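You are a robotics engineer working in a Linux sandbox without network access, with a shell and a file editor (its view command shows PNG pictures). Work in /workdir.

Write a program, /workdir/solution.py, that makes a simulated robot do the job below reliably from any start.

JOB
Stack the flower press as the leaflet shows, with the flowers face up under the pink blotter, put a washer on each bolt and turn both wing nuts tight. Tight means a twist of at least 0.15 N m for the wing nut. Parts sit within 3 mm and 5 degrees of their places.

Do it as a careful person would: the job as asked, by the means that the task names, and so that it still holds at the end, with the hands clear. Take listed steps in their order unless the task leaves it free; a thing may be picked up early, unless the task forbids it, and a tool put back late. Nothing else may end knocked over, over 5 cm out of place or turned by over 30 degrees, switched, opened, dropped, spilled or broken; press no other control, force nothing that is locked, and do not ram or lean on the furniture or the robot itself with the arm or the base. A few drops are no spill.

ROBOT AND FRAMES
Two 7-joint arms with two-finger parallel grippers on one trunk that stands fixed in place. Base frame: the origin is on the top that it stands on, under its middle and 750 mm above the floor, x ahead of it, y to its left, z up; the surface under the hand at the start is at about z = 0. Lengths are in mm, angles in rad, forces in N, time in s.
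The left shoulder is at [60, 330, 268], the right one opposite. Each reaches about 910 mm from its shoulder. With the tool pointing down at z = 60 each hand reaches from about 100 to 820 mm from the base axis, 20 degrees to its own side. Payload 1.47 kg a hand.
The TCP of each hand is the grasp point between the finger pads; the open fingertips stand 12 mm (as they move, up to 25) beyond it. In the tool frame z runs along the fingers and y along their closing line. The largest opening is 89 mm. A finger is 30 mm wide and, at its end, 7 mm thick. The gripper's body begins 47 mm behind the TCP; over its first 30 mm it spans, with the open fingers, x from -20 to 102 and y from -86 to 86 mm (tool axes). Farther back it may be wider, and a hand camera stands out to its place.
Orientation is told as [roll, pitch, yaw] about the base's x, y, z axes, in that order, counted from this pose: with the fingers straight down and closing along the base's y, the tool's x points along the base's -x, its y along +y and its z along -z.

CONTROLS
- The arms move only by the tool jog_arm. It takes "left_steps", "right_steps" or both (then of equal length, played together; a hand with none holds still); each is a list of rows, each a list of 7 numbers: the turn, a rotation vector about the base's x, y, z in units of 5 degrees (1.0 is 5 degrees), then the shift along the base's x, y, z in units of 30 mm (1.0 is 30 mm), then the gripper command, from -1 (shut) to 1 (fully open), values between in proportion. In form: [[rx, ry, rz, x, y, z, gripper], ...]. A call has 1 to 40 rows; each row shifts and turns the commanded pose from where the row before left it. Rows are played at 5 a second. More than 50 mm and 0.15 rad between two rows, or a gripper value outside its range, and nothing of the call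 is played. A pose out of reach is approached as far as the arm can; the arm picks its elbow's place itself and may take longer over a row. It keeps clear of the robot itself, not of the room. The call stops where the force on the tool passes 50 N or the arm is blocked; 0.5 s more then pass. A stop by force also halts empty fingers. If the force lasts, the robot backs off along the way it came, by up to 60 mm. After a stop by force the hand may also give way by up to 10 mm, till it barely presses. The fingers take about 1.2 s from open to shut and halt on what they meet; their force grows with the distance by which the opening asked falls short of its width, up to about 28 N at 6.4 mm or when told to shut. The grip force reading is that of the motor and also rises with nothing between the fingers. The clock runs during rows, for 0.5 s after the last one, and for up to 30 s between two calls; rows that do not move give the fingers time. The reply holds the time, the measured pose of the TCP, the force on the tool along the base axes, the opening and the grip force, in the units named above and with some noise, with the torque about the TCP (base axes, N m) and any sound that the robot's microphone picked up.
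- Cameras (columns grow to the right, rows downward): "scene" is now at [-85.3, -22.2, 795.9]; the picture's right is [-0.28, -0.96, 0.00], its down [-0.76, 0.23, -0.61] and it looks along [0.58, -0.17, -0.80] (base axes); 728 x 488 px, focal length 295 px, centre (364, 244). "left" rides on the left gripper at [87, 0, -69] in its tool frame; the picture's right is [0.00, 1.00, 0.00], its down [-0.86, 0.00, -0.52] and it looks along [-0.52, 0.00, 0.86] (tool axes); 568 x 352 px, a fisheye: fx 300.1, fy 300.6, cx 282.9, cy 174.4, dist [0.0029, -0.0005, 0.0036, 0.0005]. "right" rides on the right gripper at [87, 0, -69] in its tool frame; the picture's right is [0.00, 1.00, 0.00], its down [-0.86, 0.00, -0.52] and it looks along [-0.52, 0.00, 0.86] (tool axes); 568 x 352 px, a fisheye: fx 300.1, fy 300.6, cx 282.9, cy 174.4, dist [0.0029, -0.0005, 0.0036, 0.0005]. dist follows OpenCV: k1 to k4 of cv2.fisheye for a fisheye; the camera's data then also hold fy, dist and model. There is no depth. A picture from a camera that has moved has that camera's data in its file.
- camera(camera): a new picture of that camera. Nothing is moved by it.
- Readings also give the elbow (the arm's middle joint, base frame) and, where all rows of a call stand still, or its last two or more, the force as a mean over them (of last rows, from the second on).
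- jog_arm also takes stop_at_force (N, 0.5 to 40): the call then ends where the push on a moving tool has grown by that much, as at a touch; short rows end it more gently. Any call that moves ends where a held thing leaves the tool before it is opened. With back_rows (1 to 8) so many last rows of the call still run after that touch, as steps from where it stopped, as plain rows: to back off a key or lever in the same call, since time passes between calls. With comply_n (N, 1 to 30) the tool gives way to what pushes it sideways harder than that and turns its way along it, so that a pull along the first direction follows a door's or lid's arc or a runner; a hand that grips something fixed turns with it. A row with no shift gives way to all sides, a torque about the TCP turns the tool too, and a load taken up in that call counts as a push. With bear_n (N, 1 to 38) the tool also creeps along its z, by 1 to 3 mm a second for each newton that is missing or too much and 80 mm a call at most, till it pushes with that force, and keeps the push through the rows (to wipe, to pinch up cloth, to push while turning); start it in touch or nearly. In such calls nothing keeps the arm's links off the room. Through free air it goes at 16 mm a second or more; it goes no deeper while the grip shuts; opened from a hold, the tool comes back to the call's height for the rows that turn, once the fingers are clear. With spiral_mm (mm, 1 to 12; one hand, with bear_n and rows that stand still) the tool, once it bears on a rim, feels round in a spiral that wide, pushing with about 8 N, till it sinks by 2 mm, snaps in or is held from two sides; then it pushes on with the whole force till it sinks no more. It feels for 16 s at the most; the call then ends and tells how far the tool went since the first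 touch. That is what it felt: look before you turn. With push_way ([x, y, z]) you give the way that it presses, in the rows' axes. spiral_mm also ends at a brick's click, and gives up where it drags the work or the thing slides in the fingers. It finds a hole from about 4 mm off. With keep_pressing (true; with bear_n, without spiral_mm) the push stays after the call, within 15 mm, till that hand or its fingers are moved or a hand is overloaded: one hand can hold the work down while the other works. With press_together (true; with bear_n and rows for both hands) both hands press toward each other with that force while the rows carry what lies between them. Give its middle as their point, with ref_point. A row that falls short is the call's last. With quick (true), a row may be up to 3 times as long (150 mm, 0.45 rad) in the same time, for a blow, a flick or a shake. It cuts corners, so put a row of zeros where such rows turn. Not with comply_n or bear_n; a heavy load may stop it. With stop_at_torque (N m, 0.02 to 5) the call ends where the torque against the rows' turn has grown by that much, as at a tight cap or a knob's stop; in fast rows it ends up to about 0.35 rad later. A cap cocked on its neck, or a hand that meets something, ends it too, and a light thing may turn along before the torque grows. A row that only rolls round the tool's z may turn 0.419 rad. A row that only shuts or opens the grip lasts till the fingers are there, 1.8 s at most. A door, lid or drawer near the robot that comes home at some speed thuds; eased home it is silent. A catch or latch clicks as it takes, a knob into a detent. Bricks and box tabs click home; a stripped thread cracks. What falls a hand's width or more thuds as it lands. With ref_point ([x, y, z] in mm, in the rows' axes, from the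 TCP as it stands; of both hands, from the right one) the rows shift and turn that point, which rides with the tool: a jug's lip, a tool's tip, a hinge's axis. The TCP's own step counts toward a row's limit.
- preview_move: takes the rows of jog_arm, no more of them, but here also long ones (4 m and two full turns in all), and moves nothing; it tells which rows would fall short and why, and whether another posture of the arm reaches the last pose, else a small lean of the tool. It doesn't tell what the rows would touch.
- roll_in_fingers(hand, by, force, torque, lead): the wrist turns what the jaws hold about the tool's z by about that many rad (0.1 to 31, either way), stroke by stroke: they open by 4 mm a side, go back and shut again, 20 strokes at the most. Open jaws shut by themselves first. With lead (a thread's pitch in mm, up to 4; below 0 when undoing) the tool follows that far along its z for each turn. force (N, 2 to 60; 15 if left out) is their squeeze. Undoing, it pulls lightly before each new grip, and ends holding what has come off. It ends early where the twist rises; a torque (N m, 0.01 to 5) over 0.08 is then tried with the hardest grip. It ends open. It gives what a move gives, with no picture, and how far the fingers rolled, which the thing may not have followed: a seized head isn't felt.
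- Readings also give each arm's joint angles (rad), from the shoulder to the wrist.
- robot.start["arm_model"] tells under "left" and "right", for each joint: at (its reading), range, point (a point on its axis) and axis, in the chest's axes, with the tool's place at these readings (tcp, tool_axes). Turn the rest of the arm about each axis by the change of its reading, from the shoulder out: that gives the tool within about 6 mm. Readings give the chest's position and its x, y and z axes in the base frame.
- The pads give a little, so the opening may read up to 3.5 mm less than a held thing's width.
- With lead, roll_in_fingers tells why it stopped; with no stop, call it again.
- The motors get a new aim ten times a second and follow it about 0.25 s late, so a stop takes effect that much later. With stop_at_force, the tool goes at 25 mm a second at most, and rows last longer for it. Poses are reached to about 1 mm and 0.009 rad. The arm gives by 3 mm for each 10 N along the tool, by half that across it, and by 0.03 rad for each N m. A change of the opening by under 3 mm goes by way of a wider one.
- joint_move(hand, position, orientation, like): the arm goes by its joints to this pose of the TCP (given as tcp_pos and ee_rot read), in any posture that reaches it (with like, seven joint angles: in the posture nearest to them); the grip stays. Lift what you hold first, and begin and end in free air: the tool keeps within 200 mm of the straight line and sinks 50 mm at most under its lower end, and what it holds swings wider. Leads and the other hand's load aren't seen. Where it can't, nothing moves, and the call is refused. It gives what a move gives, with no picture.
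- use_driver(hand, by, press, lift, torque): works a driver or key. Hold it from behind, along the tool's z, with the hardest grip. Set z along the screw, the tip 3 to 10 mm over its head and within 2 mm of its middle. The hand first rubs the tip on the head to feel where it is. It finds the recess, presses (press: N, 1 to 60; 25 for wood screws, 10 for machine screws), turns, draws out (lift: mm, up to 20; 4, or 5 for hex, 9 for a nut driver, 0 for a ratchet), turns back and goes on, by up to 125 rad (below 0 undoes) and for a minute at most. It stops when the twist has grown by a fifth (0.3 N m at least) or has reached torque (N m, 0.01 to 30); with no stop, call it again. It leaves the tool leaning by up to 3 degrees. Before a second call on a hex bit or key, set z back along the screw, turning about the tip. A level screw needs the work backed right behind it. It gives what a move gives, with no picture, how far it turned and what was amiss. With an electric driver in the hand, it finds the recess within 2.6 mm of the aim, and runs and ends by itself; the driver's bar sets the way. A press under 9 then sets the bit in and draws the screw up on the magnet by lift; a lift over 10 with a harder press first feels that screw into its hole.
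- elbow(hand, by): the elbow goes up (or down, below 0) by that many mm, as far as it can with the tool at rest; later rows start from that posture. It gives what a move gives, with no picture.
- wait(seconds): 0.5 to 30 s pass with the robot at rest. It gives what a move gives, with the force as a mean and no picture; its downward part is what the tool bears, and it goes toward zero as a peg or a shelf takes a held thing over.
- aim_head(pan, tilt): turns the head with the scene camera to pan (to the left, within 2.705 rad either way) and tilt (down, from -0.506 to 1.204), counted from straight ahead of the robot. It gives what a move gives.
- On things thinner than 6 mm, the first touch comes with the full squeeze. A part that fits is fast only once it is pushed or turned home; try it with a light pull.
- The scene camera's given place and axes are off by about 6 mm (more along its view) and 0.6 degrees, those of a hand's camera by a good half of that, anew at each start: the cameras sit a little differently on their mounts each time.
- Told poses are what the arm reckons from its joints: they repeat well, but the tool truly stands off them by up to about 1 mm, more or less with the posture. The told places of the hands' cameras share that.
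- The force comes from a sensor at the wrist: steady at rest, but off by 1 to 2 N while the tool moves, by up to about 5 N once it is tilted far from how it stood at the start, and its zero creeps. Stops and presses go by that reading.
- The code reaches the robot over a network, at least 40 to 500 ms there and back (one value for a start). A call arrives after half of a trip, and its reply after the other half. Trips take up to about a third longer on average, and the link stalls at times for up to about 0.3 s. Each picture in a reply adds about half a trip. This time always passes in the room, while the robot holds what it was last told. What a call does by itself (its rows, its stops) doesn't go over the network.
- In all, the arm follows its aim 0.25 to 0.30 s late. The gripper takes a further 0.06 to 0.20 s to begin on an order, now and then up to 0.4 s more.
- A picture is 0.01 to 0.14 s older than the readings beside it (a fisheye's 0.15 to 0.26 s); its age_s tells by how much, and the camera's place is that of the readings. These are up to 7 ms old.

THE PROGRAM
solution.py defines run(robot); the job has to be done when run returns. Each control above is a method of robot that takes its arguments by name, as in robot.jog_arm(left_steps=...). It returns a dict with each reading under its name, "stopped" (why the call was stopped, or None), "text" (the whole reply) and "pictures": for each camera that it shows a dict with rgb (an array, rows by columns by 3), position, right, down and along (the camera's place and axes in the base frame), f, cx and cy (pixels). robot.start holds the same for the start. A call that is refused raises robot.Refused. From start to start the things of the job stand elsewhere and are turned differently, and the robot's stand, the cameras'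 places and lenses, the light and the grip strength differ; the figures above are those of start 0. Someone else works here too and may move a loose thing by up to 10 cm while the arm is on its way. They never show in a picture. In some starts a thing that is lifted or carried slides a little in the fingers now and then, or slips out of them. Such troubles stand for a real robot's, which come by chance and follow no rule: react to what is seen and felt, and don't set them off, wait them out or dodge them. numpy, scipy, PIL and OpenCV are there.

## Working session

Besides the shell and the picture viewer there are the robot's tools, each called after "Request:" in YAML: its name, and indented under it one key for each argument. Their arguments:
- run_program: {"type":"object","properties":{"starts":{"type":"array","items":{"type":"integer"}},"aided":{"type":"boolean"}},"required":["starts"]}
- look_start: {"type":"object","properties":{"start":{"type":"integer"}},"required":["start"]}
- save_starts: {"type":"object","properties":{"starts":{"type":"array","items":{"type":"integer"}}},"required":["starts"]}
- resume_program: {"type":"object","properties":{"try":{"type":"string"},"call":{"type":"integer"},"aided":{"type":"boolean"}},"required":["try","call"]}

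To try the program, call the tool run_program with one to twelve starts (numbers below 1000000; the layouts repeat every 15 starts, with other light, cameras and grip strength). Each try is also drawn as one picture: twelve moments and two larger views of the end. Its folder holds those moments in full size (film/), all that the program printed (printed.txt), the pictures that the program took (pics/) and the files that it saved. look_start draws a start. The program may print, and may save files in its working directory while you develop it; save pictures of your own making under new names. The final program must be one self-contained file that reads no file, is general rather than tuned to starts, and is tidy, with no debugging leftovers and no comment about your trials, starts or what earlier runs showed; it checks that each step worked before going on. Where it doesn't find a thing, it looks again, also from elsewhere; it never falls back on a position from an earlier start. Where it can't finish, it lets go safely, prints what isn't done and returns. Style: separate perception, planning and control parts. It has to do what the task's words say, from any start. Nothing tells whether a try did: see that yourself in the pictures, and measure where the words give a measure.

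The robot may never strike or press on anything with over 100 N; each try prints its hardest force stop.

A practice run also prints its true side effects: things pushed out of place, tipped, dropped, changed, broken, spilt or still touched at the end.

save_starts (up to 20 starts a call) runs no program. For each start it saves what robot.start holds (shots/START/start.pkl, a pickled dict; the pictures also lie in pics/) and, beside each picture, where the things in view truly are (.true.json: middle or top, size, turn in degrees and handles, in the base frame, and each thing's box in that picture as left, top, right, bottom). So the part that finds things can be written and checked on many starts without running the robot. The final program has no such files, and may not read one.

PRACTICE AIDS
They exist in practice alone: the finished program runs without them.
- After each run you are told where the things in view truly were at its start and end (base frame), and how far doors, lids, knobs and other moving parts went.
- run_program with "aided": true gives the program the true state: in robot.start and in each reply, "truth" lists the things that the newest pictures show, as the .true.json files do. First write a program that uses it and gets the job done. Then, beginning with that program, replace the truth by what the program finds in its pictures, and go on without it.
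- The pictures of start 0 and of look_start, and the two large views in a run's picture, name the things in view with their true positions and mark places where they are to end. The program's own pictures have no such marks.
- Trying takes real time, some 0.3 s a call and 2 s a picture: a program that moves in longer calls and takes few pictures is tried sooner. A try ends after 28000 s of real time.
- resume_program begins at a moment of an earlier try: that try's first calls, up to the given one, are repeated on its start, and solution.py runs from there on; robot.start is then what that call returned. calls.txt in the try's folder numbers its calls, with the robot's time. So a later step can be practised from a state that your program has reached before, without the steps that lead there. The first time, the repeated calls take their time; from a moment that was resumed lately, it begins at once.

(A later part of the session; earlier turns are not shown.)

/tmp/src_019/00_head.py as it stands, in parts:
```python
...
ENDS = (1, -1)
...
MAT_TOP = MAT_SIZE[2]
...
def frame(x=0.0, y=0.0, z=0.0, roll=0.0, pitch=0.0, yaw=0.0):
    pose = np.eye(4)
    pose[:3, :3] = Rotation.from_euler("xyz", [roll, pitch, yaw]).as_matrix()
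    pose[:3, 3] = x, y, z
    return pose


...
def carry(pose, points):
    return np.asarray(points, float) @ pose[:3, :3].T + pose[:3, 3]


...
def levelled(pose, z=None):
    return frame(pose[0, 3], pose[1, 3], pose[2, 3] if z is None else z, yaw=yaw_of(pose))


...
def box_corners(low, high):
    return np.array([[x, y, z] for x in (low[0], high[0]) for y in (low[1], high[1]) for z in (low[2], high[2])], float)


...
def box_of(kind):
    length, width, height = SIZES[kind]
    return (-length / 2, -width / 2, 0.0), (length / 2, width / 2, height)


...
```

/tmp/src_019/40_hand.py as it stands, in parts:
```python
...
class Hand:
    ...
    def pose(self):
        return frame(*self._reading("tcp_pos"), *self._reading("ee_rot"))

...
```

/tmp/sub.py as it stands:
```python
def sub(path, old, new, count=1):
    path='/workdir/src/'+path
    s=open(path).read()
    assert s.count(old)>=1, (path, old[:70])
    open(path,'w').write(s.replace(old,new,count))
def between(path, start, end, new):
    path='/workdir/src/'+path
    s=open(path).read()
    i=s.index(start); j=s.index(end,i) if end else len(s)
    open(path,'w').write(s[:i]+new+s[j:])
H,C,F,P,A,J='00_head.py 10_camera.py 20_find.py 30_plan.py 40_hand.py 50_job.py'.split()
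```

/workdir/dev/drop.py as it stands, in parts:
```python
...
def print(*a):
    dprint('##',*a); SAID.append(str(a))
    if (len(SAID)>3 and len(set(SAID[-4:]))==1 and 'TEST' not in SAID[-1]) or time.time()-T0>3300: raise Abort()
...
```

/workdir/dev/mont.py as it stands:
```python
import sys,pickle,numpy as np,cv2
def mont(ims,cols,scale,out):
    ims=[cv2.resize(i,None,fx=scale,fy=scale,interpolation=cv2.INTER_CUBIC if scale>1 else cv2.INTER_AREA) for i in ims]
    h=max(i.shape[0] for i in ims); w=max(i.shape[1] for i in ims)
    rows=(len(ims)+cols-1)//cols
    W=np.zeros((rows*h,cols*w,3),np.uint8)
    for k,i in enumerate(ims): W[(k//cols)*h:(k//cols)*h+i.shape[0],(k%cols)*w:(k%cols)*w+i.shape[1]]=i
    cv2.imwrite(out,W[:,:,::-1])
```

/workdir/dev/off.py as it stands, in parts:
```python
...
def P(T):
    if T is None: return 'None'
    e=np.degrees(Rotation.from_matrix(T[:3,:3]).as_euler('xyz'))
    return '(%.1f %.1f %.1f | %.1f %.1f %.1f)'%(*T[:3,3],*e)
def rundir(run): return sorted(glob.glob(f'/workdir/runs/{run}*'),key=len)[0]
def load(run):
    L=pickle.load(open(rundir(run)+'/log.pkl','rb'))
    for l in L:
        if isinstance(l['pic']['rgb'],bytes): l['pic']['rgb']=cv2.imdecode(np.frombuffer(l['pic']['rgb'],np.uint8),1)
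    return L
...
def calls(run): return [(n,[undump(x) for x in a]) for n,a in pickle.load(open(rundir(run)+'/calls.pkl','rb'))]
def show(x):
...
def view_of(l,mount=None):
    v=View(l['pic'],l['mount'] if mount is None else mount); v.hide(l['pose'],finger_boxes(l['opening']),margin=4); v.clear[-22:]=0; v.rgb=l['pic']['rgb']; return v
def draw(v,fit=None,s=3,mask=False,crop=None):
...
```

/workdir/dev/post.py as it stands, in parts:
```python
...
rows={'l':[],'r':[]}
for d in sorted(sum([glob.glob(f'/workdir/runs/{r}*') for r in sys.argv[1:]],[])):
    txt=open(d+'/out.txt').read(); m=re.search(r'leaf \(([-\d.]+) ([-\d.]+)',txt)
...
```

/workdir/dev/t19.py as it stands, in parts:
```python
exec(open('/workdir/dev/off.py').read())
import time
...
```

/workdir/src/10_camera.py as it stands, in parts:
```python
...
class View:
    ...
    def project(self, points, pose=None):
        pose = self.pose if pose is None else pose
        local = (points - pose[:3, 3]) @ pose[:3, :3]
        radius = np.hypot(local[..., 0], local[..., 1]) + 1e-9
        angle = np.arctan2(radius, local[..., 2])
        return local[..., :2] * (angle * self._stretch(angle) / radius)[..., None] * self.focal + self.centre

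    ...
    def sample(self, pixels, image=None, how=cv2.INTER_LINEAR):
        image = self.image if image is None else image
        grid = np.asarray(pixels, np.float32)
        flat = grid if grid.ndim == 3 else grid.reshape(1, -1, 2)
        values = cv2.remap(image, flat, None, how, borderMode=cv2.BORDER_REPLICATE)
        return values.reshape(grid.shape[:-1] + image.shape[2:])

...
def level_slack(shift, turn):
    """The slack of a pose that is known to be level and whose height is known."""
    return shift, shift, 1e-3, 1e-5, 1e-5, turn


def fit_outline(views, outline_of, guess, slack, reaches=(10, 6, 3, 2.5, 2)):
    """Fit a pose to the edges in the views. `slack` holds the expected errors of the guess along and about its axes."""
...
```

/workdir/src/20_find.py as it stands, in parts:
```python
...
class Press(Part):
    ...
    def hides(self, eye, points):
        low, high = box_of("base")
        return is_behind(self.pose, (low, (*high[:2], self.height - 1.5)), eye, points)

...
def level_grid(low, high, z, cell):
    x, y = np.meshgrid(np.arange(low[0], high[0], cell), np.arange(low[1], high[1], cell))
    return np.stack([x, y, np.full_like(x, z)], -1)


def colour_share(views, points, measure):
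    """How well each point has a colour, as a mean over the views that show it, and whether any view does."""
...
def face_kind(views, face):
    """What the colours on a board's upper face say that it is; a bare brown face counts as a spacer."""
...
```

Request:
run_program:
  starts: [75,76,77,78,79,80,81,83,85,86,88,89]
  aided: true

```text
start 75: the program ran to its end; ended at 746 s after 388 calls; force stops 0; side effects: none; picture: runs/020_start75/film.png
truly, at the start (base frame, mm): flower press base middle [344.0, 52.0, 35.0], turned -76.0 degrees; corrugated spacer middle [534.0, -170.0, 18.0], turned 89.0 degrees; flower blotter middle [367.0, 222.0, 18.0], turned 89.0 degrees; plain blotter middle [453.0, 221.0, 18.0], turned 89.0 degrees; corrugated spacer middle [362.0, -168.0, 18.0], turned 89.0 degrees; flower press top middle [448.0, -169.0, 21.0], turned 89.0 degrees; thick washer middle [520.0, -25.0, 17.0], turned 89.0 degrees; thick washer middle [521.0, 75.0, 17.0], turned 89.0 degrees; wing nut middle [554.0, 236.0, 17.0], turned -30.0 degrees; wing nut middle [630.0, 97.0, 9.0], turned 175.0 degrees; press leaflet middle [175.0, 60.0, 133.0], turned 90.0 degrees; pressing board middle [450.0, 26.0, 9.0], turned 89.0 degrees
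truly, at the end (base frame, mm): flower press base middle [393.0, 35.0, 35.0], turned -86.0 degrees; corrugated spacer middle [394.0, 35.0, 36.0], turned 94.0 degrees; flower blotter middle [393.0, 36.0, 28.0], turned 94.0 degrees; plain blotter middle [393.0, 35.0, 32.0], turned 94.0 degrees; corrugated spacer middle [393.0, 35.0, 24.0], turned 95.0 degrees; flower press top middle [357.0, -24.0, 29.0], turned 95.0 degrees; thick washer middle [520.0, -25.0, 17.0], turned 89.0 degrees; thick washer middle [521.0, 75.0, 17.0], turned 89.0 degrees; wing nut middle [554.0, 236.0, 17.0], turned -30.0 degrees; wing nut middle [630.0, 97.0, 9.0], turned 175.0 degrees; press leaflet middle [175.0, 60.0, 133.0], turned 90.0 degrees; pressing board middle [450.0, 26.0, 9.0], turned 89.0 degrees

start 76: the program ran to its end; ended at 838 s after 494 calls; force stops 0; side effects: press washer0 is still touched; picture: runs/020_start76/film.png
truly, at the start (base frame, mm): flower press base middle [384.0, 58.0, 35.0], turned -150.0 degrees; corrugated spacer middle [536.0, -135.0, 18.0], turned 90.0 degrees; flower blotter middle [364.0, 255.0, 18.0], turned 90.0 degrees; plain blotter middle [450.0, 255.0, 18.0], turned 90.0 degrees; corrugated spacer middle [364.0, -135.0, 18.0], turned 90.0 degrees; flower press top middle [450.0, -135.0, 21.0], turned 90.0 degrees; thick washer middle [520.0, 10.0, 17.0], turned 90.0 degrees; thick washer middle [520.0, 110.0, 17.0], turned 90.0 degrees; wing nut middle [610.0, 34.0, 9.0], turned 139.0 degrees; wing nut middle [297.0, 242.0, 9.0], turned -71.0 degrees; press leaflet middle [181.0, -7.0, 133.0], turned 93.0 degrees; pressing board middle [450.0, 60.0, 9.0], turned 90.0 degrees
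truly, at the end (base frame, mm): flower press base middle [421.0, 59.0, 35.0], turned 90.0 degrees; corrugated spacer middle [421.0, 58.0, 36.0], turned 90.0 degrees; flower blotter middle [421.0, 59.0, 28.0], turned 90.0 degrees; plain blotter middle [420.0, 59.0, 32.0], turned 90.0 degrees; corrugated spacer middle [420.0, 59.0, 24.0], turned 90.0 degrees; flower press top middle [421.0, 58.0, 42.0], turned 90.0 degrees; thick washer middle [402.0, 13.0, 50.0], turned 50.0 degrees; thick washer middle [420.0, 121.0, 49.0], turned 164.0 degrees; wing nut middle [610.0, 34.0, 9.0], turned 139.0 degrees; wing nut middle [297.0, 242.0, 9.0], turned -71.0 degrees; pressing board middle [450.0, 60.0, 9.0], turned 90.0 degrees; press leaflet middle [181.0, -7.0, 133.0], turned 93.0 degrees

start 77: the program ran to its end; ended at 1704 s after 931 calls; force stops 0; side effects: none; picture: runs/020_start77/film.png
truly, at the start (base frame, mm): flower press base middle [412.0, -13.0, 35.0], turned 20.0 degrees; corrugated spacer middle [564.0, -231.0, 18.0], turned 93.0 degrees; flower blotter middle [369.0, 148.0, 18.0], turned 93.0 degrees; plain blotter middle [455.0, 153.0, 18.0], turned 93.0 degrees; corrugated spacer middle [392.0, -241.0, 18.0], turned 93.0 degrees; flower press top middle [478.0, -236.0, 21.0], turned 93.0 degrees; thick washer middle [539.0, -87.0, 17.0], turned 93.0 degrees; thick washer middle [533.0, 13.0, 17.0], turned 93.0 degrees; wing nut middle [552.0, -48.0, 17.0], turned 35.0 degrees; wing nut middle [592.0, 111.0, 10.0], turned -151.0 degrees; pressing board middle [466.0, -42.0, 9.0], turned 93.0 degrees; press leaflet middle [188.0, -28.0, 133.0], turned 89.0 degrees
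truly, at the end (base frame, mm): flower press base middle [432.0, -46.0, 35.0], turned 93.0 degrees; corrugated spacer middle [432.0, -46.0, 36.0], turned 93.0 degrees; flower blotter middle [432.0, -46.0, 28.0], turned 93.0 degrees; plain blotter middle [432.0, -46.0, 32.0], turned 93.0 degrees; corrugated spacer middle [432.0, -45.0, 24.0], turned 92.0 degrees; flower press top middle [432.0, -46.0, 42.0], turned 93.0 degrees; thick washer middle [435.0, -108.0, 49.0], turned -110.0 degrees; thick washer middle [429.0, 16.0, 49.0], turned 161.0 degrees; wing nut middle [428.0, 16.0, 65.0], turned 9.0 degrees; wing nut middle [435.0, -108.0, 65.0], turned 95.0 degrees; pressing board middle [466.0, -42.0, 9.0], turned 93.0 degrees; press leaflet middle [188.0, -28.0, 133.0], turned 89.0 degrees

start 78: the program ran to its end; ended at 1617 s after 804 calls; force stops 0; side effects: none; picture: runs/020_start78/film.png
truly, at the start (base frame, mm): flower press base middle [374.0, -75.0, 35.0], turned -28.0 degrees; corrugated spacer middle [536.0, -235.0, 18.0], turned 90.0 degrees; flower blotter middle [364.0, 155.0, 18.0], turned 90.0 degrees; plain blotter middle [450.0, 155.0, 18.0], turned 90.0 degrees; corrugated spacer middle [364.0, -235.0, 18.0], turned 90.0 degrees; flower press top middle [450.0, -235.0, 21.0], turned 90.0 degrees; thick washer middle [520.0, -90.0, 17.0], turned 90.0 degrees; thick washer middle [520.0, 10.0, 17.0], turned 90.0 degrees; wing nut middle [357.0, 32.0, 17.0], turned -84.0 degrees; wing nut middle [605.0, 15.0, 9.0], turned 111.0 degrees; pressing board middle [450.0, -40.0, 9.0], turned 90.0 degrees; press leaflet middle [179.0, 41.0, 133.0], turned 90.0 degrees
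truly, at the end (base frame, mm): flower press base middle [433.0, -41.0, 35.0], turned 89.0 degrees; corrugated spacer middle [433.0, -41.0, 36.0], turned 89.0 degrees; flower blotter middle [433.0, -41.0, 28.0], turned 89.0 degrees; plain blotter middle [433.0, -41.0, 32.0], turned 89.0 degrees; corrugated spacer middle [433.0, -41.0, 24.0], turned 89.0 degrees; flower press top middle [433.0, -41.0, 42.0], turned 89.0 degrees; thick washer middle [432.0, -103.0, 49.0], turned 34.0 degrees; thick washer middle [434.0, 21.0, 49.0], turned 117.0 degrees; wing nut middle [434.0, 21.0, 65.0], turned 105.0 degrees; wing nut middle [432.0, -103.0, 65.0], turned -113.0 degrees; press leaflet middle [190.0, 43.0, 133.0], turned 87.0 degrees; pressing board middle [450.0, -40.0, 9.0], turned 90.0 degrees

start 79: the program ran to its end; ended at 932 s after 430 calls; force stops 0; side effects: none; picture: runs/020_start79/film.png
truly, at the start (base frame, mm): flower press base middle [595.0, 139.0, 32.0], turned 82.0 degrees; corrugated spacer middle [536.0, -285.0, 18.0], turned 90.0 degrees; flower blotter middle [364.0, 105.0, 18.0], turned 90.0 degrees; plain blotter middle [450.0, 105.0, 18.0], turned 90.0 degrees; corrugated spacer middle [364.0, -285.0, 18.0], turned 90.0 degrees; flower press top middle [450.0, -285.0, 21.0], turned 90.0 degrees; thick washer middle [520.0, -140.0, 17.0], turned 90.0 degrees; thick washer middle [520.0, -40.0, 17.0], turned 90.0 degrees; wing nut middle [613.0, -14.0, 9.0], turned -57.0 degrees; wing nut middle [465.0, -107.0, 17.0], turned 147.0 degrees; pressing board middle [450.0, -90.0, 9.0], turned 90.0 degrees; press leaflet middle [204.0, 16.0, 133.0], turned 88.0 degrees
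truly, at the end (base frame, mm): flower press base middle [417.0, -89.0, 35.0], turned 90.0 degrees; corrugated spacer middle [536.0, -285.0, 18.0], turned 90.0 degrees; flower blotter middle [417.0, -89.0, 24.0], turned 90.0 degrees; plain blotter middle [417.0, -89.0, 28.0], turned 90.0 degrees; corrugated spacer middle [364.0, -285.0, 18.0], turned 90.0 degrees; flower press top middle [450.0, -285.0, 21.0], turned 90.0 degrees; thick washer middle [520.0, -140.0, 17.0], turned 90.0 degrees; thick washer middle [520.0, -40.0, 17.0], turned 90.0 degrees; wing nut middle [613.0, -14.0, 9.0], turned -57.0 degrees; wing nut middle [496.0, -120.0, 13.0], turned 84.0 degrees; pressing board middle [450.0, -90.0, 9.0], turned 90.0 degrees; press leaflet middle [204.0, 16.0, 133.0], turned 88.0 degrees

start 80: the program ran to its end; ended at 987 s after 455 calls; force stops 0; side effects: none; picture: runs/020_start80/film.png
truly, at the start (base frame, mm): flower press base middle [349.0, -12.0, 35.0], turned -76.0 degrees; corrugated spacer middle [536.0, -235.0, 18.0], turned 90.0 degrees; flower blotter middle [364.0, 155.0, 18.0], turned 90.0 degrees; plain blotter middle [450.0, 155.0, 18.0], turned 90.0 degrees; corrugated spacer middle [364.0, -235.0, 18.0], turned 90.0 degrees; flower press top middle [450.0, -235.0, 21.0], turned 90.0 degrees; thick washer middle [520.0, -90.0, 17.0], turned 90.0 degrees; thick washer middle [520.0, 10.0, 17.0], turned 90.0 degrees; wing nut middle [564.0, -51.0, 17.0], turned 122.0 degrees; wing nut middle [623.0, -137.0, 9.0], turned 140.0 degrees; pressing board middle [450.0, -40.0, 9.0], turned 90.0 degrees; press leaflet middle [184.0, -4.0, 133.0], turned 88.0 degrees
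truly, at the end (base frame, mm): flower press base middle [420.0, -41.0, 35.0], turned -90.0 degrees; corrugated spacer middle [420.0, -40.0, 36.0], turned 91.0 degrees; flower blotter middle [419.0, -41.0, 28.0], turned 90.0 degrees; plain blotter middle [420.0, -40.0, 32.0], turned 91.0 degrees; corrugated spacer middle [421.0, -41.0, 24.0], turned 91.0 degrees; flower press top middle [386.0, -115.0, 31.0], turned 94.0 degrees; thick washer middle [520.0, -90.0, 17.0], turned 90.0 degrees; thick washer middle [520.0, 10.0, 17.0], turned 90.0 degrees; wing nut middle [564.0, -51.0, 17.0], turned 122.0 degrees; wing nut middle [623.0, -137.0, 9.0], turned 140.0 degrees; press leaflet middle [184.0, -4.0, 133.0], turned 88.0 degrees; pressing board middle [450.0, -40.0, 9.0], turned 90.0 degrees

start 81: the program ran to its end; ended at 1571 s after 812 calls; force stops 0; side effects: none; picture: runs/020_start81/film.png
truly, at the start (base frame, mm): flower press base middle [393.0, -18.0, 35.0], turned -3.0 degrees; corrugated spacer middle [536.0, -237.0, 18.0], turned 89.0 degrees; flower blotter middle [372.0, 156.0, 18.0], turned 89.0 degrees; plain blotter middle [458.0, 154.0, 18.0], turned 89.0 degrees; corrugated spacer middle [364.0, -234.0, 18.0], turned 89.0 degrees; flower press top middle [450.0, -235.0, 21.0], turned 89.0 degrees; thick washer middle [523.0, -92.0, 17.0], turned 89.0 degrees; thick washer middle [525.0, 8.0, 17.0], turned 89.0 degrees; wing nut middle [548.0, 171.0, 17.0], turned 73.0 degrees; wing nut middle [621.0, 71.0, 9.0], turned 86.0 degrees; press leaflet middle [181.0, 0.0, 133.0], turned 88.0 degrees; pressing board middle [454.0, -41.0, 9.0], turned 89.0 degrees
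truly, at the end (base frame, mm): flower press base middle [423.0, -41.0, 35.0], turned 87.0 degrees; corrugated spacer middle [424.0, -42.0, 36.0], turned 86.0 degrees; flower blotter middle [424.0, -41.0, 28.0], turned 87.0 degrees; plain blotter middle [424.0, -41.0, 32.0], turned 87.0 degrees; corrugated spacer middle [424.0, -41.0, 24.0], turned 86.0 degrees; flower press top middle [424.0, -42.0, 42.0], turned 86.0 degrees; thick washer middle [420.0, -103.0, 49.0], turned 95.0 degrees; thick washer middle [427.0, 20.0, 49.0], turned 124.0 degrees; wing nut middle [427.0, 21.0, 65.0], turned 8.0 degrees; wing nut middle [420.0, -103.0, 65.0], turned 178.0 degrees; pressing board middle [454.0, -41.0, 9.0], turned 89.0 degrees; press leaflet middle [181.0, 0.0, 133.0], turned 88.0 degrees

start 83: the program ran to its end; ended at 1186 s after 747 calls; force stops 0; side effects: none; picture: runs/020_start83/film.png
truly, at the start (base frame, mm): flower press base middle [425.0, 122.0, 35.0], turned -168.0 degrees; corrugated spacer middle [544.0, -126.0, 18.0], turned 90.0 degrees; flower blotter middle [373.0, 265.0, 18.0], turned 90.0 degrees; plain blotter middle [459.0, 264.0, 18.0], turned 90.0 degrees; corrugated spacer middle [372.0, -125.0, 18.0], turned 90.0 degrees; flower press top middle [458.0, -126.0, 21.0], turned 90.0 degrees; thick washer middle [528.0, 19.0, 17.0], turned 90.0 degrees; thick washer middle [528.0, 119.0, 17.0], turned 90.0 degrees; wing nut middle [265.0, 345.0, 9.0], turned -117.0 degrees; wing nut middle [516.0, 208.0, 17.0], turned 127.0 degrees; pressing board middle [458.0, 69.0, 9.0], turned 90.0 degrees; press leaflet middle [189.0, 6.0, 133.0], turned 93.0 degrees
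truly, at the end (base frame, mm): flower press base middle [430.0, 66.0, 35.0], turned 89.0 degrees; corrugated spacer middle [429.0, 66.0, 36.0], turned 89.0 degrees; flower blotter middle [429.0, 67.0, 28.0], turned 89.0 degrees; plain blotter middle [429.0, 66.0, 32.0], turned 88.0 degrees; corrugated spacer middle [430.0, 66.0, 24.0], turned 88.0 degrees; flower press top middle [430.0, 66.0, 42.0], turned 88.0 degrees; thick washer middle [428.0, 4.0, 49.0], turned 134.0 degrees; thick washer middle [431.0, 129.0, 49.0], turned 130.0 degrees; wing nut middle [428.0, 4.0, 65.0], turned -173.0 degrees; wing nut middle [431.0, 128.0, 65.0], turned -65.0 degrees; pressing board middle [458.0, 69.0, 9.0], turned 90.0 degrees; press leaflet middle [189.0, 6.0, 133.0], turned 93.0 degrees

start 85: the program ran to its end; ended at 1679 s after 949 calls; force stops 0; side effects: none; picture: runs/020_start85/film.png
truly, at the start (base frame, mm): flower press base middle [427.0, 49.0, 35.0], turned 11.0 degrees; corrugated spacer middle [562.0, -107.0, 18.0], turned 92.0 degrees; flower blotter middle [374.0, 276.0, 18.0], turned 92.0 degrees; plain blotter middle [460.0, 279.0, 18.0], turned 92.0 degrees; corrugated spacer middle [390.0, -114.0, 18.0], turned 92.0 degrees; flower press top middle [476.0, -110.0, 21.0], turned 92.0 degrees; thick washer middle [540.0, 37.0, 17.0], turned 92.0 degrees; thick washer middle [536.0, 137.0, 17.0], turned 92.0 degrees; wing nut middle [380.0, 142.0, 17.0], turned -29.0 degrees; wing nut middle [306.0, 44.0, 9.0], turned 73.0 degrees; pressing board middle [468.0, 84.0, 9.0], turned 92.0 degrees; press leaflet middle [173.0, 23.0, 133.0], turned 92.0 degrees
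truly, at the end (base frame, mm): flower press base middle [384.0, 80.0, 35.0], turned -87.0 degrees; corrugated spacer middle [383.0, 80.0, 36.0], turned 92.0 degrees; flower blotter middle [384.0, 80.0, 28.0], turned 92.0 degrees; plain blotter middle [383.0, 80.0, 32.0], turned 92.0 degrees; corrugated spacer middle [384.0, 80.0, 24.0], turned 93.0 degrees; flower press top middle [384.0, 80.0, 42.0], turned 93.0 degrees; thick washer middle [386.0, 17.0, 49.0], turned 27.0 degrees; thick washer middle [380.0, 142.0, 49.0], turned 89.0 degrees; wing nut middle [389.0, 126.0, 52.0], turned -117.0 degrees; wing nut middle [381.0, 142.0, 65.0], turned -65.0 degrees; pressing board middle [468.0, 84.0, 9.0], turned 92.0 degrees; press leaflet middle [173.0, 23.0, 133.0], turned 92.0 degrees

start 86: the program ran to its end; ended at 1612 s after 881 calls; force stops 0; side effects: none; picture: runs/020_start86/film.png
truly, at the start (base frame, mm): flower press base middle [485.0, -90.0, 35.0], turned -80.0 degrees; corrugated spacer middle [570.0, -251.0, 18.0], turned 95.0 degrees; flower blotter middle [366.0, 124.0, 18.0], turned 95.0 degrees; plain blotter middle [452.0, 131.0, 18.0], turned 95.0 degrees; corrugated spacer middle [398.0, -265.0, 18.0], turned 95.0 degrees; flower press top middle [484.0, -258.0, 21.0], turned 95.0 degrees; thick washer middle [542.0, -107.0, 17.0], turned 95.0 degrees; thick washer middle [533.0, -8.0, 17.0], turned 95.0 degrees; wing nut middle [583.0, 31.0, 17.0], turned 175.0 degrees; wing nut middle [513.0, 221.0, 17.0], turned 163.0 degrees; pressing board middle [468.0, -63.0, 9.0], turned 95.0 degrees; press leaflet middle [182.0, -42.0, 133.0], turned 95.0 degrees
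truly, at the end (base frame, mm): flower press base middle [435.0, -66.0, 35.0], turned -89.0 degrees; flower blotter middle [435.0, -66.0, 28.0], turned 91.0 degrees; plain blotter middle [435.0, -65.0, 32.0], turned 91.0 degrees; corrugated spacer middle [435.0, -66.0, 24.0], turned 91.0 degrees; flower press top middle [434.0, -67.0, 42.0], turned 91.0 degrees; thick washer middle [435.0, -128.0, 49.0], turned 45.0 degrees; wing nut middle [434.0, -4.0, 65.0], turned -174.0 degrees; wing nut middle [478.0, -1.0, 13.0], turned 156.0 degrees; pressing board middle [468.0, -63.0, 9.0], turned 95.0 degrees; press leaflet middle [182.0, -42.0, 133.0], turned 95.0 degrees

start 88: the program ran to its end; ended at 1561 s after 768 calls; force stops 0; side effects: none; picture: runs/020_start88/film.png
truly, at the start (base frame, mm): flower press base middle [415.0, 10.0, 35.0], turned 90.0 degrees; corrugated spacer middle [536.0, -185.0, 18.0], turned 90.0 degrees; flower blotter middle [364.0, 205.0, 18.0], turned 90.0 degrees; plain blotter middle [450.0, 205.0, 18.0], turned 90.0 degrees; corrugated spacer middle [364.0, -185.0, 18.0], turned 90.0 degrees; flower press top middle [450.0, -185.0, 21.0], turned 90.0 degrees; thick washer middle [520.0, -40.0, 17.0], turned 90.0 degrees; thick washer middle [520.0, 60.0, 17.0], turned 90.0 degrees; wing nut middle [317.0, 17.0, 12.0], turned -155.0 degrees; wing nut middle [474.0, 60.0, 17.0], turned -133.0 degrees; pressing board middle [450.0, 10.0, 9.0], turned 90.0 degrees; press leaflet middle [178.0, -7.0, 133.0], turned 89.0 degrees
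truly, at the end (base frame, mm): flower press base middle [395.0, 11.0, 35.0], turned 90.0 degrees; corrugated spacer middle [395.0, 12.0, 36.0], turned 89.0 degrees; flower blotter middle [395.0, 12.0, 28.0], turned 89.0 degrees; plain blotter middle [395.0, 12.0, 32.0], turned 89.0 degrees; corrugated spacer middle [396.0, 10.0, 24.0], turned 90.0 degrees; flower press top middle [395.0, 11.0, 42.0], turned 89.0 degrees; thick washer middle [395.0, 73.0, 49.0], turned -160.0 degrees; thick washer middle [475.0, 9.0, 10.0], turned 38.0 degrees; wing nut middle [308.0, 29.0, 5.0], turned -115.0 degrees; wing nut middle [474.0, 60.0, 17.0], turned -133.0 degrees; pressing board middle [450.0, 10.0, 9.0], turned 90.0 degrees; press leaflet middle [178.0, -7.0, 133.0], turned 89.0 degrees
solution.py:2194: UserWarning: Gimbal lock detected. Setting third angle to zero since it is not possible to uniquely determine all angles.
  if isinstance(x,Scene): return 'mat %s leaf %s\n      '%(P(x.mat),P(x.leaflet))+'\n      '.join(show(p) for p in [x.press]+x.parts)

start 89: the program ran to its end; ended at 1199 s after 722 calls; force stops 0; side effects: none; picture: runs/020_start89/film.png
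truly, at the start (base frame, mm): flower press base middle [385.0, -104.0, 35.0], turned 100.0 degrees; corrugated spacer middle [537.0, -287.0, 18.0], turned 90.0 degrees; flower blotter middle [363.0, 102.0, 18.0], turned 90.0 degrees; plain blotter middle [449.0, 103.0, 18.0], turned 90.0 degrees; corrugated spacer middle [365.0, -288.0, 18.0], turned 90.0 degrees; flower press top middle [451.0, -287.0, 21.0], turned 90.0 degrees; thick washer middle [521.0, -142.0, 17.0], turned 90.0 degrees; thick washer middle [520.0, -42.0, 17.0], turned 90.0 degrees; wing nut middle [611.0, 34.0, 9.0], turned 18.0 degrees; wing nut middle [488.0, 237.0, 9.0], turned 105.0 degrees; press leaflet middle [204.0, -47.0, 133.0], turned 92.0 degrees; pressing board middle [450.0, -92.0, 9.0], turned 90.0 degrees
truly, at the end (base frame, mm): flower press base middle [418.0, -94.0, 35.0], turned 88.0 degrees; corrugated spacer middle [418.0, -95.0, 36.0], turned 88.0 degrees; flower blotter middle [419.0, -95.0, 28.0], turned 88.0 degrees; plain blotter middle [418.0, -94.0, 32.0], turned 88.0 degrees; corrugated spacer middle [418.0, -95.0, 24.0], turned 88.0 degrees; flower press top middle [418.0, -94.0, 42.0], turned 88.0 degrees; thick washer middle [416.0, -156.0, 49.0], turned 74.0 degrees; thick washer middle [420.0, -32.0, 49.0], turned -133.0 degrees; wing nut middle [420.0, -32.0, 65.0], turned 4.0 degrees; wing nut middle [416.0, -156.0, 65.0], turned -9.0 degrees; pressing board middle [450.0, -92.0, 9.0], turned 90.0 degrees; press leaflet middle [204.0, -47.0, 133.0], turned 92.0 degrees
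```

```bash
cd /workdir; python dev/sum.py 020_ | cut -c1-600
```

```text
020_start75  |placing base: D |layer 5, top: D unseen unseen unseen unseen [[ABORT]]  ['real 2352']
020_start76  |placing base: D |left washer: D |right washer: D miss miss miss miss [[ABORT]]  ['real 1773']
020_start77  |layer 1, spacer: SLIP |layer 2, flower blotter: D room room p |left washer: D D p D |right washer: D SLIP D D |left nut: SLIP |right nut: p SLIP |last look: [The press is stacked and tight.]  ['real 2683']
020_start78  |layer 4, spacer: D |left washer: D D D |right washer: D |left nut: D D miss [Letting go: the right hand was stopped in row 3 (right ha] p p |right nut: D miss p D |last look: [The press is stacked and tight.]  ['real 2491']
020_start79  |placing base: D the base does not lie where it was put. gone |layer 2, flower blotter: notflat room |layer 3, pink blotter: notflat room room room room [[ABORT]]  ['real 2032']
020_start80  |layer 2, flower blotter: D room room p |layer 5, top: D unseen unseen unseen unseen [[ABORT]]  ['real 2579']
020_start81  |layer 3, pink blotter: D |left washer: D D D |right washer: D |left nut: D p p p |right nut: SLIP D |last look: the press does not look complete. the press does not look complete. the press does not look complete. the press does not look complete. [[ABORT]]  ['real 2802']
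020_start83  |layer 3, pink blotter: D |layer 5, top: D |left washer: D D |right washer: D D |left nut: D the nut does not go onto the bolts. p moved |right nut: D |last look: [The press is stacked and tight.]  ['real 2250']
020_start85  |left washer: D SLIP D |right washer: D p gone D D |left nut: D D p room p room p room gone |right nut: gone gone gone gone [[ABORT]]  ['real 2854']
020_start86  |layer 1, spacer: D |layer 3, pink blotter: D p |layer 5, top: SLIP |left washer: D D D |right washer: D D D moved moved p |left nut: D p SLIP [Letting go: the nut slipped out of the fingers.] |right nut: SLIP [[ABORT]]  ['real 3405']
020_start88  |layer 2, flower blotter: D room room room |left washer: D p D p SLIP [Letting go: the washer slipped out of the fingers.] gone D |right washer: D p SLIP [[ABORT]]  ['real 3405']
020_start89  |left washer: D D D |right washer: D D D |left nut: D |right nut: D D |last look: [The press is stacked and tight.]  ['real 1623']
```

```bash
cd /workdir; grep -n "^##\|DROP\|read_press\|=====\|PRESS" runs/020_start79/out.txt | cut -c1-150 | head -40; grep "read_press\|fit_seated" runs/020_start81/out.txt | tail -14 | cut -c1-140
```

```text
1:===== calibrating the left camera t 0.0 real 0
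51:===== calibrating the right camera t 111.9 real 1044
68:===== placing the base t 146.2 real 1082
79:      PRESS (592.4 138.7 3.5 | 6.8 1.9 82.4) L0 w[] n[] s1.00
93: > fit_part #5 PRESS (591.3 139.1 3.9 | 7.4 2.3 82.7) L0 w[] n[] s0.85 cpu 0.1
106:  DROP base (447.1 -18.2 66.9 | 1.8 -2.4 87.2)
108:## Trouble with placing the base: TEST the base was let fall.
116: > read_press #9 None cpu 0.2
127:      PRESS (429.6 -31.1 8.6 | 0.8 0.7 87.1) L0 w[] n[] s1.00
141: > read_press #11 PRESS (431.4 -32.3 8.0 | -0.0 -0.0 86.3) L1 w[] n[] s0.82 cpu 0.4
152:      PRESS (431.4 -32.3 8.0 | -0.0 -0.0 86.3) L1 w[] n[] s0.82
166: > fit_part #13 PRESS (430.6 -32.2 6.2 | -0.0 -0.0 87.0) L1 w[] n[] s0.73 cpu 0.1
187: > read_press #17 None cpu 0.4
188:## Trouble with placing the base: the base does not lie where it was put.
194: > read_press #18 None cpu 0.3
205:      PRESS (416.8 -90.4 8.0 | 0.0 0.0 89.9) L1 w[] n[] s0.82
219: > read_press #20 None cpu 0.4
230:      PRESS (416.8 -90.4 8.0 | 0.0 0.0 89.9) L1 w[] n[] s0.82
244: > read_press #22 None cpu 0.4
245:## Trouble with placing the base: the base is not where it was seen.
251: > read_press #23 PRESS (418.6 -89.5 8.0 | -0.0 -0.0 89.4) L1 w[] n[] s0.69 cpu 0.3
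262:      PRESS (418.6 -89.5 8.0 | -0.0 -0.0 89.4) L1 w[] n[] s0.69
281:      PRESS (418.6 -89.5 8.0 | -0.0 -0.0 89.4) L1 w[] n[] s0.69
295: > read_press #26 PRESS (418.6 -89.5 8.0 | -0.0 -0.0 89.2) L1 w[] n[] s0.65 cpu 0.4
296:===== layer 1, the spacer t 475.5 real 1485
297:===== layer 2, the flower blotter t 475.5 real 1485
332: > read_press #35 None cpu 0.2
333:## Trouble with layer 2, the flower blotter: it does not lie flat on the stack.
339: > read_press #36 None cpu 0.2
350:      PRESS (417.3 -88.8 8.0 | -0.0 -0.0 89.7) L1 w[] n[] s0.65
364: > read_press #38 None cpu 0.2
375:## Trouble with layer 2, the flower blotter: the fingers had no room at the flower blotter.
381: > read_press #44 None cpu 0.3
392:      PRESS (417.3 -88.8 8.0 | -0.0 -0.0 89.7) L1 w[] n[] s0.65
406: > read_press #46 PRESS (418.2 -89.8 8.0 | -0.0 -0.0 89.2) L2 w[] n[] s0.56 cpu 0.3
407:===== layer 3, the pink blotter t 628.3 real 1664
445: > read_press #55 None cpu 0.2
446:## Trouble with layer 3, the pink blotter: it does not lie flat on the stack.
452: > read_press #56 None cpu 0.4
463:      PRESS (417.3 -89.0 8.0 | -0.0 -0.0 89.7) L2 w[] n[] s0.56
 > fit_seated_nut #188 (421.4 -102.0 56.3 | -0.0 -0.0 -1.8) cpu 0.3
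 > read_press #188 PRESS (424.8 -40.6 8.0 | 0.0 -0.0 86.4) L5 w[1] n[-1, 1] s0.85 cpu 0.9
 > fit_seated_nut #190 (427.8 21.9 55.8 | 0.0 -0.0 7.2) cpu 0.4
 > fit_seated_nut #191 (421.3 -102.1 55.9 | -0.0 -0.0 -1.8) cpu 0.4
 > read_press #191 PRESS (424.9 -40.6 8.0 | 0.0 0.0 86.4) L5 w[1] n[-1, 1] s0.86 cpu 0.9
 > fit_seated_nut #195 (428.0 21.5 56.3 | 0.0 -0.0 7.0) cpu 0.4
 > fit_seated_nut #196 (421.6 -102.1 56.5 | -0.0 -0.0 -1.6) cpu 0.3
 > read_press #196 PRESS (424.9 -40.8 8.0 | -0.0 0.0 86.4) L5 w[1] n[-1, 1] s0.85 cpu 0.9
 > fit_seated_nut #198 (428.1 21.5 56.2 | 0.0 -0.0 7.1) cpu 0.3
 > fit_seated_nut #199 (421.5 -102.3 56.1 | -0.0 -0.0 -1.7) cpu 0.3
 > read_press #199 PRESS (425.0 -40.9 8.0 | 0.0 -0.0 86.4) L5 w[1] n[-1, 1] s0.83 cpu 0.8
 > fit_seated_nut #203 (428.0 21.5 56.3 | 0.0 -0.0 6.9) cpu 0.2
 > fit_seated_nut #204 (421.6 -102.2 56.6 | 0.0 -0.0 178.4) cpu 0.2
 > read_press #204 PRESS (424.9 -40.9 8.0 | 0.0 -0.0 86.4) L5 w[1] n[-1, 1] s0.82 cpu 0.6
```

```bash
cd /workdir; cat > /tmp/r1.py <<'E'
exec(open('/workdir/dev/off.py').read())
run='020_start79'; L=load(run); C=calls(run); ims=[]
for i in (11,17,23):
    n,a=C[i]; views=[view_of(L[k]) for k in a[0]]; press=a[1]; print(i,n,show(press)); before=levelled(press.pose,MAT_TOP)
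    for layers in (0,1):
        option = replace(press, layers=layers, sure=True)
        fit = fit_outline(views, option.face_outline, before, (3, 3, 3, 0.01, 0.02, 0.05))
        face=fit.pose @ frame(z=option.height)
        points = carry(face, level_grid((-50, -16), (51, 17), 0.0, 4.0).reshape(-1, 3))
        print('  ',layers,P(fit.pose),'%.2f'%fit.support,face_kind(views,face),[np.round(np.median(v.sample(v.project(points),v.tones),0),2) for v in views])
        if i==11: ims+=[draw(v,fit,s=2) for v in views]
mont(ims,2,0.7,'/tmp/a.png')
E
python /tmp/r1.py
```

```text
11 read_press PRESS (429.6 -31.1 8.6 | 0.8 0.7 87.1) L0 w[] n[] s1.00
   0 (430.9 -32.2 8.7 | -0.5 -0.0 87.0) 0.91 spacer [array([0.6 , 0.32], dtype=float32), array([0.55, 0.23], dtype=float32)]
   1 (431.2 -32.2 7.2 | 2.1 -0.4 86.8) 0.93 spacer [array([0.59, 0.32], dtype=float32), array([0.55, 0.23], dtype=float32)]
17 read_press PRESS (416.8 -90.4 8.0 | 0.0 0.0 89.9) L1 w[] n[] s0.82
   0 (417.9 -89.8 8.3 | -0.4 0.0 89.7) 1.00 spacer [array([0.6 , 0.32], dtype=float32), array([0.55, 0.23], dtype=float32)]
   1 (418.1 -89.2 6.7 | 2.3 0.9 90.2) 0.83 spacer [array([0.6 , 0.32], dtype=float32), array([0.55, 0.23], dtype=float32)]
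23 read_press PRESS (416.8 -90.4 8.0 | 0.0 0.0 89.9) L1 w[] n[] s0.82
   0 (417.9 -89.6 8.5 | -0.4 0.2 89.9) 0.98 spacer [array([0.59, 0.33], dtype=float32), array([0.55, 0.23], dtype=float32)]
   1 (418.1 -90.0 6.9 | 2.4 -0.3 89.7) 0.82 spacer [array([0.59, 0.32], dtype=float32), array([0.55, 0.24], dtype=float32)]
```

View /tmp/a.png

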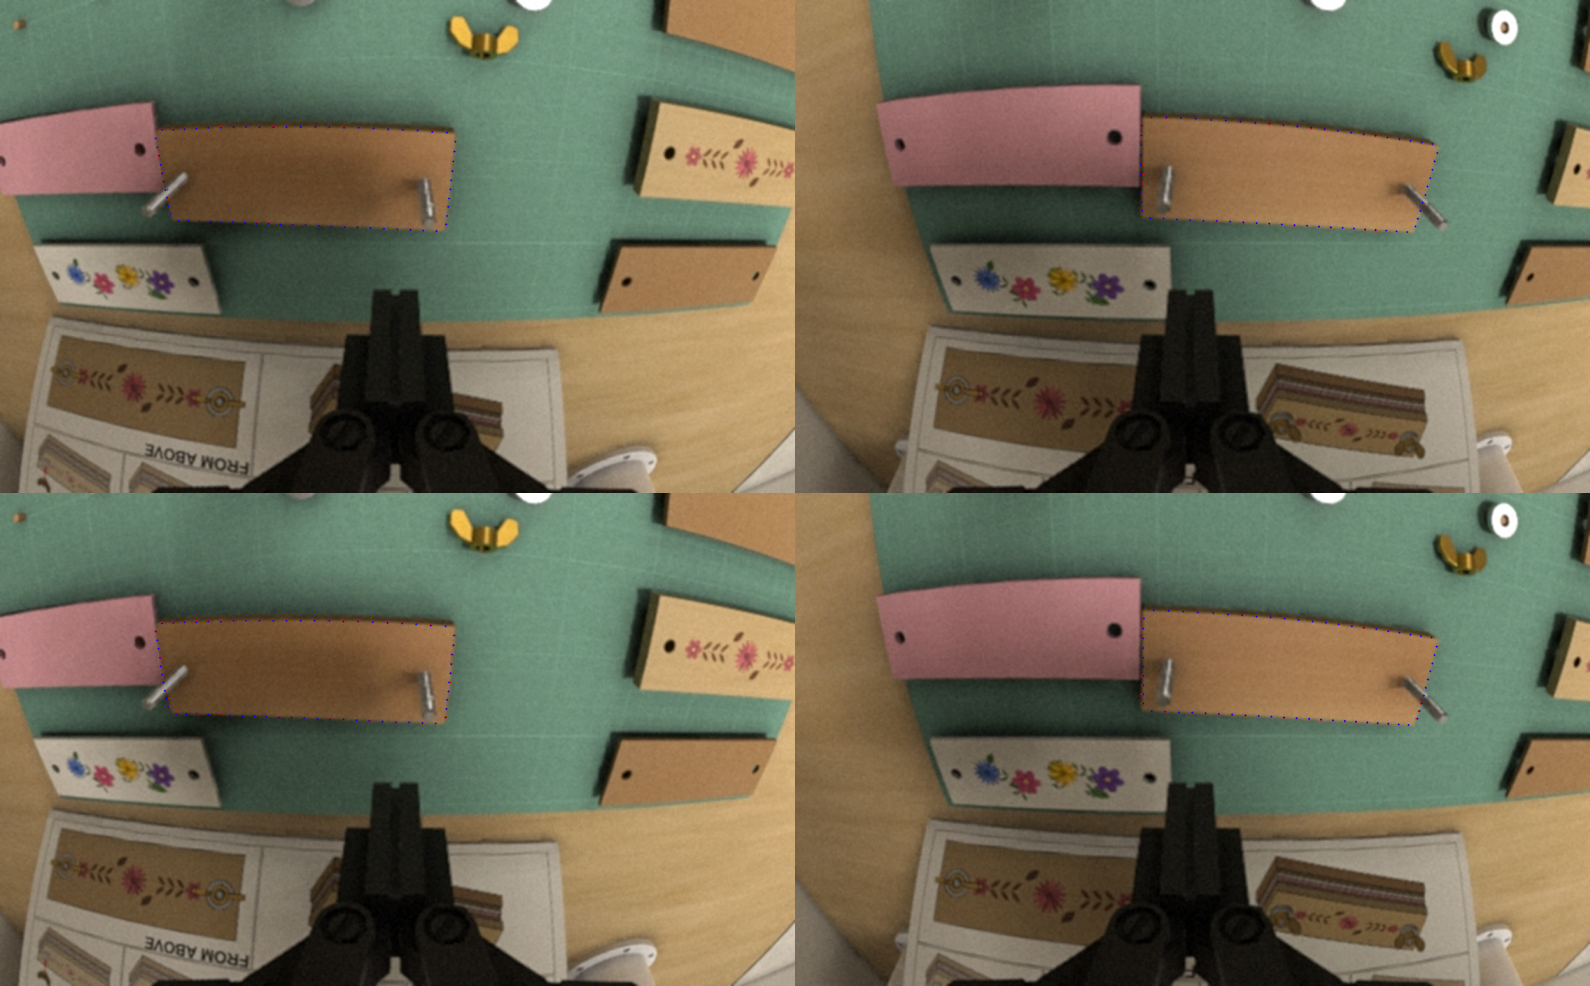

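```bash
cd /workdir; cat > dev/t20.py <<'E'
exec(open('/workdir/dev/off.py').read())
import re
rows=[]
for run in sorted(sum([glob.glob(f'/workdir/runs/{r}*') for r in sys.argv[1:]],[])):
    run=run.split('/')[-1]; L=pickle.load(open(rundir(run)+'/log.pkl','rb')); C=calls(run)
    def V(k):
        l=L[k]
        if isinstance(l['pic']['rgb'],bytes): l['pic']['rgb']=cv2.imdecode(np.frombuffer(l['pic']['rgb'],np.uint8),1)
        return view_of(l)
    out=[]
    for i,(n,a) in enumerate(C):
        if n!='read_press' or a[1].layers>0: continue
        views=[V(k) for k in a[0]]; press=a[1]; before=levelled(press.pose,MAT_TOP); r=[]
        for layers in (0,1):
            option = replace(press, layers=layers, sure=True)
            fit = fit_outline(views, option.face_outline, before, (3, 3, 3, 0.01, 0.02, 0.05))
            dev=np.abs(carry(fit.pose, box_corners(*box_of("base"))[::2])[:, 2] - MAT_TOP).max()
            lv = fit_outline(views, option.face_outline, levelled(fit.pose,MAT_TOP), level_slack(2,0.03),(3,2.5,2))
            r.append((fit.support-0.15*abs(fit.pose[2,3]-8),fit.support-0.15*dev,lv.support))
        r=np.array(r)
        if r[:,0].max()>0.45: out.append('[%s]'%' '.join('%.2f'%x for x in [*(r[1]-r[0]),r[:,2].max()]))
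    print(run[4:],' '.join(out),flush=True)
E
(python dev/t20.py 020_ 016_ > /tmp/o1 2>&1 &); python dev/t20.py 019_ ; sleep 15; cat /tmp/o1
```

```text
start60 [-0.22 -0.47 -0.33 0.99] [0.43 0.61 0.25 0.90]
start61 [-0.17 -0.22 -0.18 0.97] [-0.26 -0.39 -0.22 0.89] [0.54 0.58 0.30 0.95]
start62 [-0.21 -0.44 -0.43 0.97] [-0.24 -0.68 -0.30 0.89] [0.45 0.33 0.24 0.87]
start63 [-0.31 -0.49 -0.41 0.97] [0.21 0.42 0.23 0.90]
start64 [-0.33 -0.57 -0.44 0.98] [-0.42 -0.59 -0.33 0.96] [0.56 0.66 0.24 0.89]
start66 [-0.42 -0.78 -0.42 0.99] [0.38 0.48 0.20 0.87]
start68 [-0.58 -0.94 -0.39 0.95] [-0.46 -0.85 -0.43 0.98] [0.49 0.43 0.17 0.83]
start69 [-0.42 -0.75 -0.42 0.98] [-0.20 -0.37 -0.16 0.71] [0.45 0.50 0.21 0.87]
start70 [-0.22 -0.51 -0.31 0.96] [0.49 0.41 0.26 0.90]
start71 [-0.42 -0.72 -0.32 0.98] [-0.44 -0.62 -0.21 0.75] [-0.48 -0.74 -0.29 0.97] [-0.32 -0.58 -0.25 0.98] [0.36 0.30 0.18 0.86]
start73 [-0.35 -0.65 -0.43 0.99] [-0.39 -0.55 -0.18 0.80] [0.41 0.45 0.21 0.84]
start74 [-0.27 -0.55 -0.35 0.97] [-0.43 -0.49 -0.24 0.89] [-0.31 -0.53 -0.22 0.95] [-0.30 -0.59 -0.31 0.97] [0.35 0.68 0.34 0.94]
start0 [-0.17 -0.39 -0.30 0.97] [-0.35 -0.51 -0.17 0.72] [-0.26 -0.38 -0.34 0.99] [-0.34 -0.55 -0.44 0.99] [0.47 0.65 0.31 0.94]
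start10 [-0.24 -0.41 -0.36 0.96] [0.53 0.54 0.19 0.83] [0.18 0.42 0.22 0.86]
start13 [-0.31 -0.60 -0.45 0.99] [0.57 0.70 0.26 0.89]
start2 [-0.29 -0.40 -0.34 0.97] [0.46 0.52 0.25 0.90] [0.50 0.57 0.21 0.85]
start4 [-0.30 -0.51 -0.34 0.98] [0.17 0.55 0.24 0.92]
start7 
start75 [-0.43 -0.80 -0.39 0.98] [-0.47 -0.74 -0.35 0.98] [0.17 0.29 0.18 0.82]
start76 [-0.54 -0.93 -0.38 0.99] [0.55 0.61 0.18 0.82]
start77 [-0.25 -0.52 -0.42 0.98] [-0.37 -0.58 -0.28 0.64] [0.16 0.38 0.23 0.88]
start78 [-0.29 -0.58 -0.44 1.00] [0.29 0.64 0.25 0.89]
start79 [0.01 -0.17 -0.19 0.94]
start80 [-0.32 -0.60 -0.31 0.96] [0.20 0.55 0.30 0.90]
start81 [-0.20 -0.36 -0.27 0.98] [0.52 0.60 0.17 0.81]
start83 [-0.27 -0.40 -0.22 0.98] [0.24 0.20 0.27 0.88]
start85 [-0.41 -0.72 -0.42 0.98] [0.38 0.42 0.24 0.89]
start86 [-0.35 -0.53 -0.36 0.98] [-0.30 -0.51 -0.35 0.86] [0.48 0.55 0.21 0.87]
start88 [-0.34 -0.43 -0.30 0.97] [0.60 0.83 0.31 0.90]
start89 [-0.55 -0.85 -0.37 0.97] [0.51 0.64 0.24 0.87]
```

```bash
cd /workdir; cat > /tmp/e.py <<'E'
exec(open('/tmp/sub.py').read())
between(F,'    def lies_flat(self):','    def hides(self','''    def unevenness(self):
        """How far the worst corner is from resting on the mat."""
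        return np.abs(carry(self.pose, box_corners(*box_of("base"))[::2])[:, 2] - MAT_TOP).max()

    def lies_flat(self):
        return self.unevenness() < 2.8

''')
between(F,'        option.pose, option.score = fit.pose, fit.support - 0.15','    if not options:','''        option.pose = fit.pose
        kind = face_kind(views, option.pose @ frame(z=option.height))
        if kind == (option.top_kind if layers else "spacer") and fit.support > 0.55 and option.lies_flat():
            level = fit_outline(views, option.face_outline, levelled(fit.pose, MAT_TOP), level_slack(2, 0.03), (3, 2))
            option.score = (fit.support + level.support - 0.15 * option.unevenness()) / 2
            options.append(option)
''')
between(F,'        found.washers = frozenset(end for end in ENDS if end in found.nuts','    return found','''        found.washers |= {end for end in ENDS if colour_share(views, rings[end], greyness)[0].mean() > 0.6}
''')
E
python /tmp/e.py; for s in 75 80; do n=$(grep -n "no top" runs/020_start$s/out.txt | head -1 | cut -d: -f1); head -$n runs/020_start$s/out.txt | tail -52 | grep "pic \|DROP\|PRESS\|  top\|spacer\|blotter" | sed 's/ \[.*//' | tr '\n' ';' ; echo; done
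```

```text
   pic 85 right;   pic 86 right;   pic 87 right;  DROP top (371.9 -30.7 90.7 | 0.1 0.0 -86.0);   pic 88 left;   pic 89 left; > read_press #60 PRESS (394.3 35.3 8.0 | -0.0 0.0 95.3) L4 w[] n[] s0.73 cpu 0.4;   pic 90 right;   pic 91 right;   pic 92 left;   pic 93 left;      PRESS (394.3 35.3 8.0 | -0.0 0.0 95.3) L4 w[] n[] s0.73;   pic 94 right;   pic 95 right;   pic 96 left;   pic 97 left;      PRESS (394.3 35.3 8.0 | -0.0 0.0 95.3) L4 w[] n[] s0.73;
   pic 98 right;   pic 99 right;  DROP top (408.5 -104.4 92.9 | -0.2 0.0 -90.0);   pic 100 right;   pic 101 right; > read_press #127 PRESS (418.6 -39.7 8.0 | 0.0 -0.0 90.9) L4 w[] n[] s0.80 cpu 0.4;   pic 102 right;   pic 103 right;   pic 104 left;   pic 105 left;      PRESS (418.6 -39.7 8.0 | 0.0 -0.0 90.9) L4 w[] n[] s0.80;   pic 106 right;   pic 107 right;   pic 108 left;   pic 109 left;      PRESS (418.6 -39.7 8.0 | 0.0 -0.0 90.9) L4 w[] n[] s0.80;
```

```bash
cd /workdir; cat > /tmp/w1.py <<'E'
exec(open('/workdir/dev/off.py').read())
ims=[]
for run,idx in (('020_start75',[91,93,95]),('020_start80',[103,105,107])):
    L=load(run)
    ims+=[L[i]['pic']['rgb'] for i in idx]
mont(ims,3,1.0,'/tmp/a.png')
E
python /tmp/w1.py
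```

```text
(no output)
```

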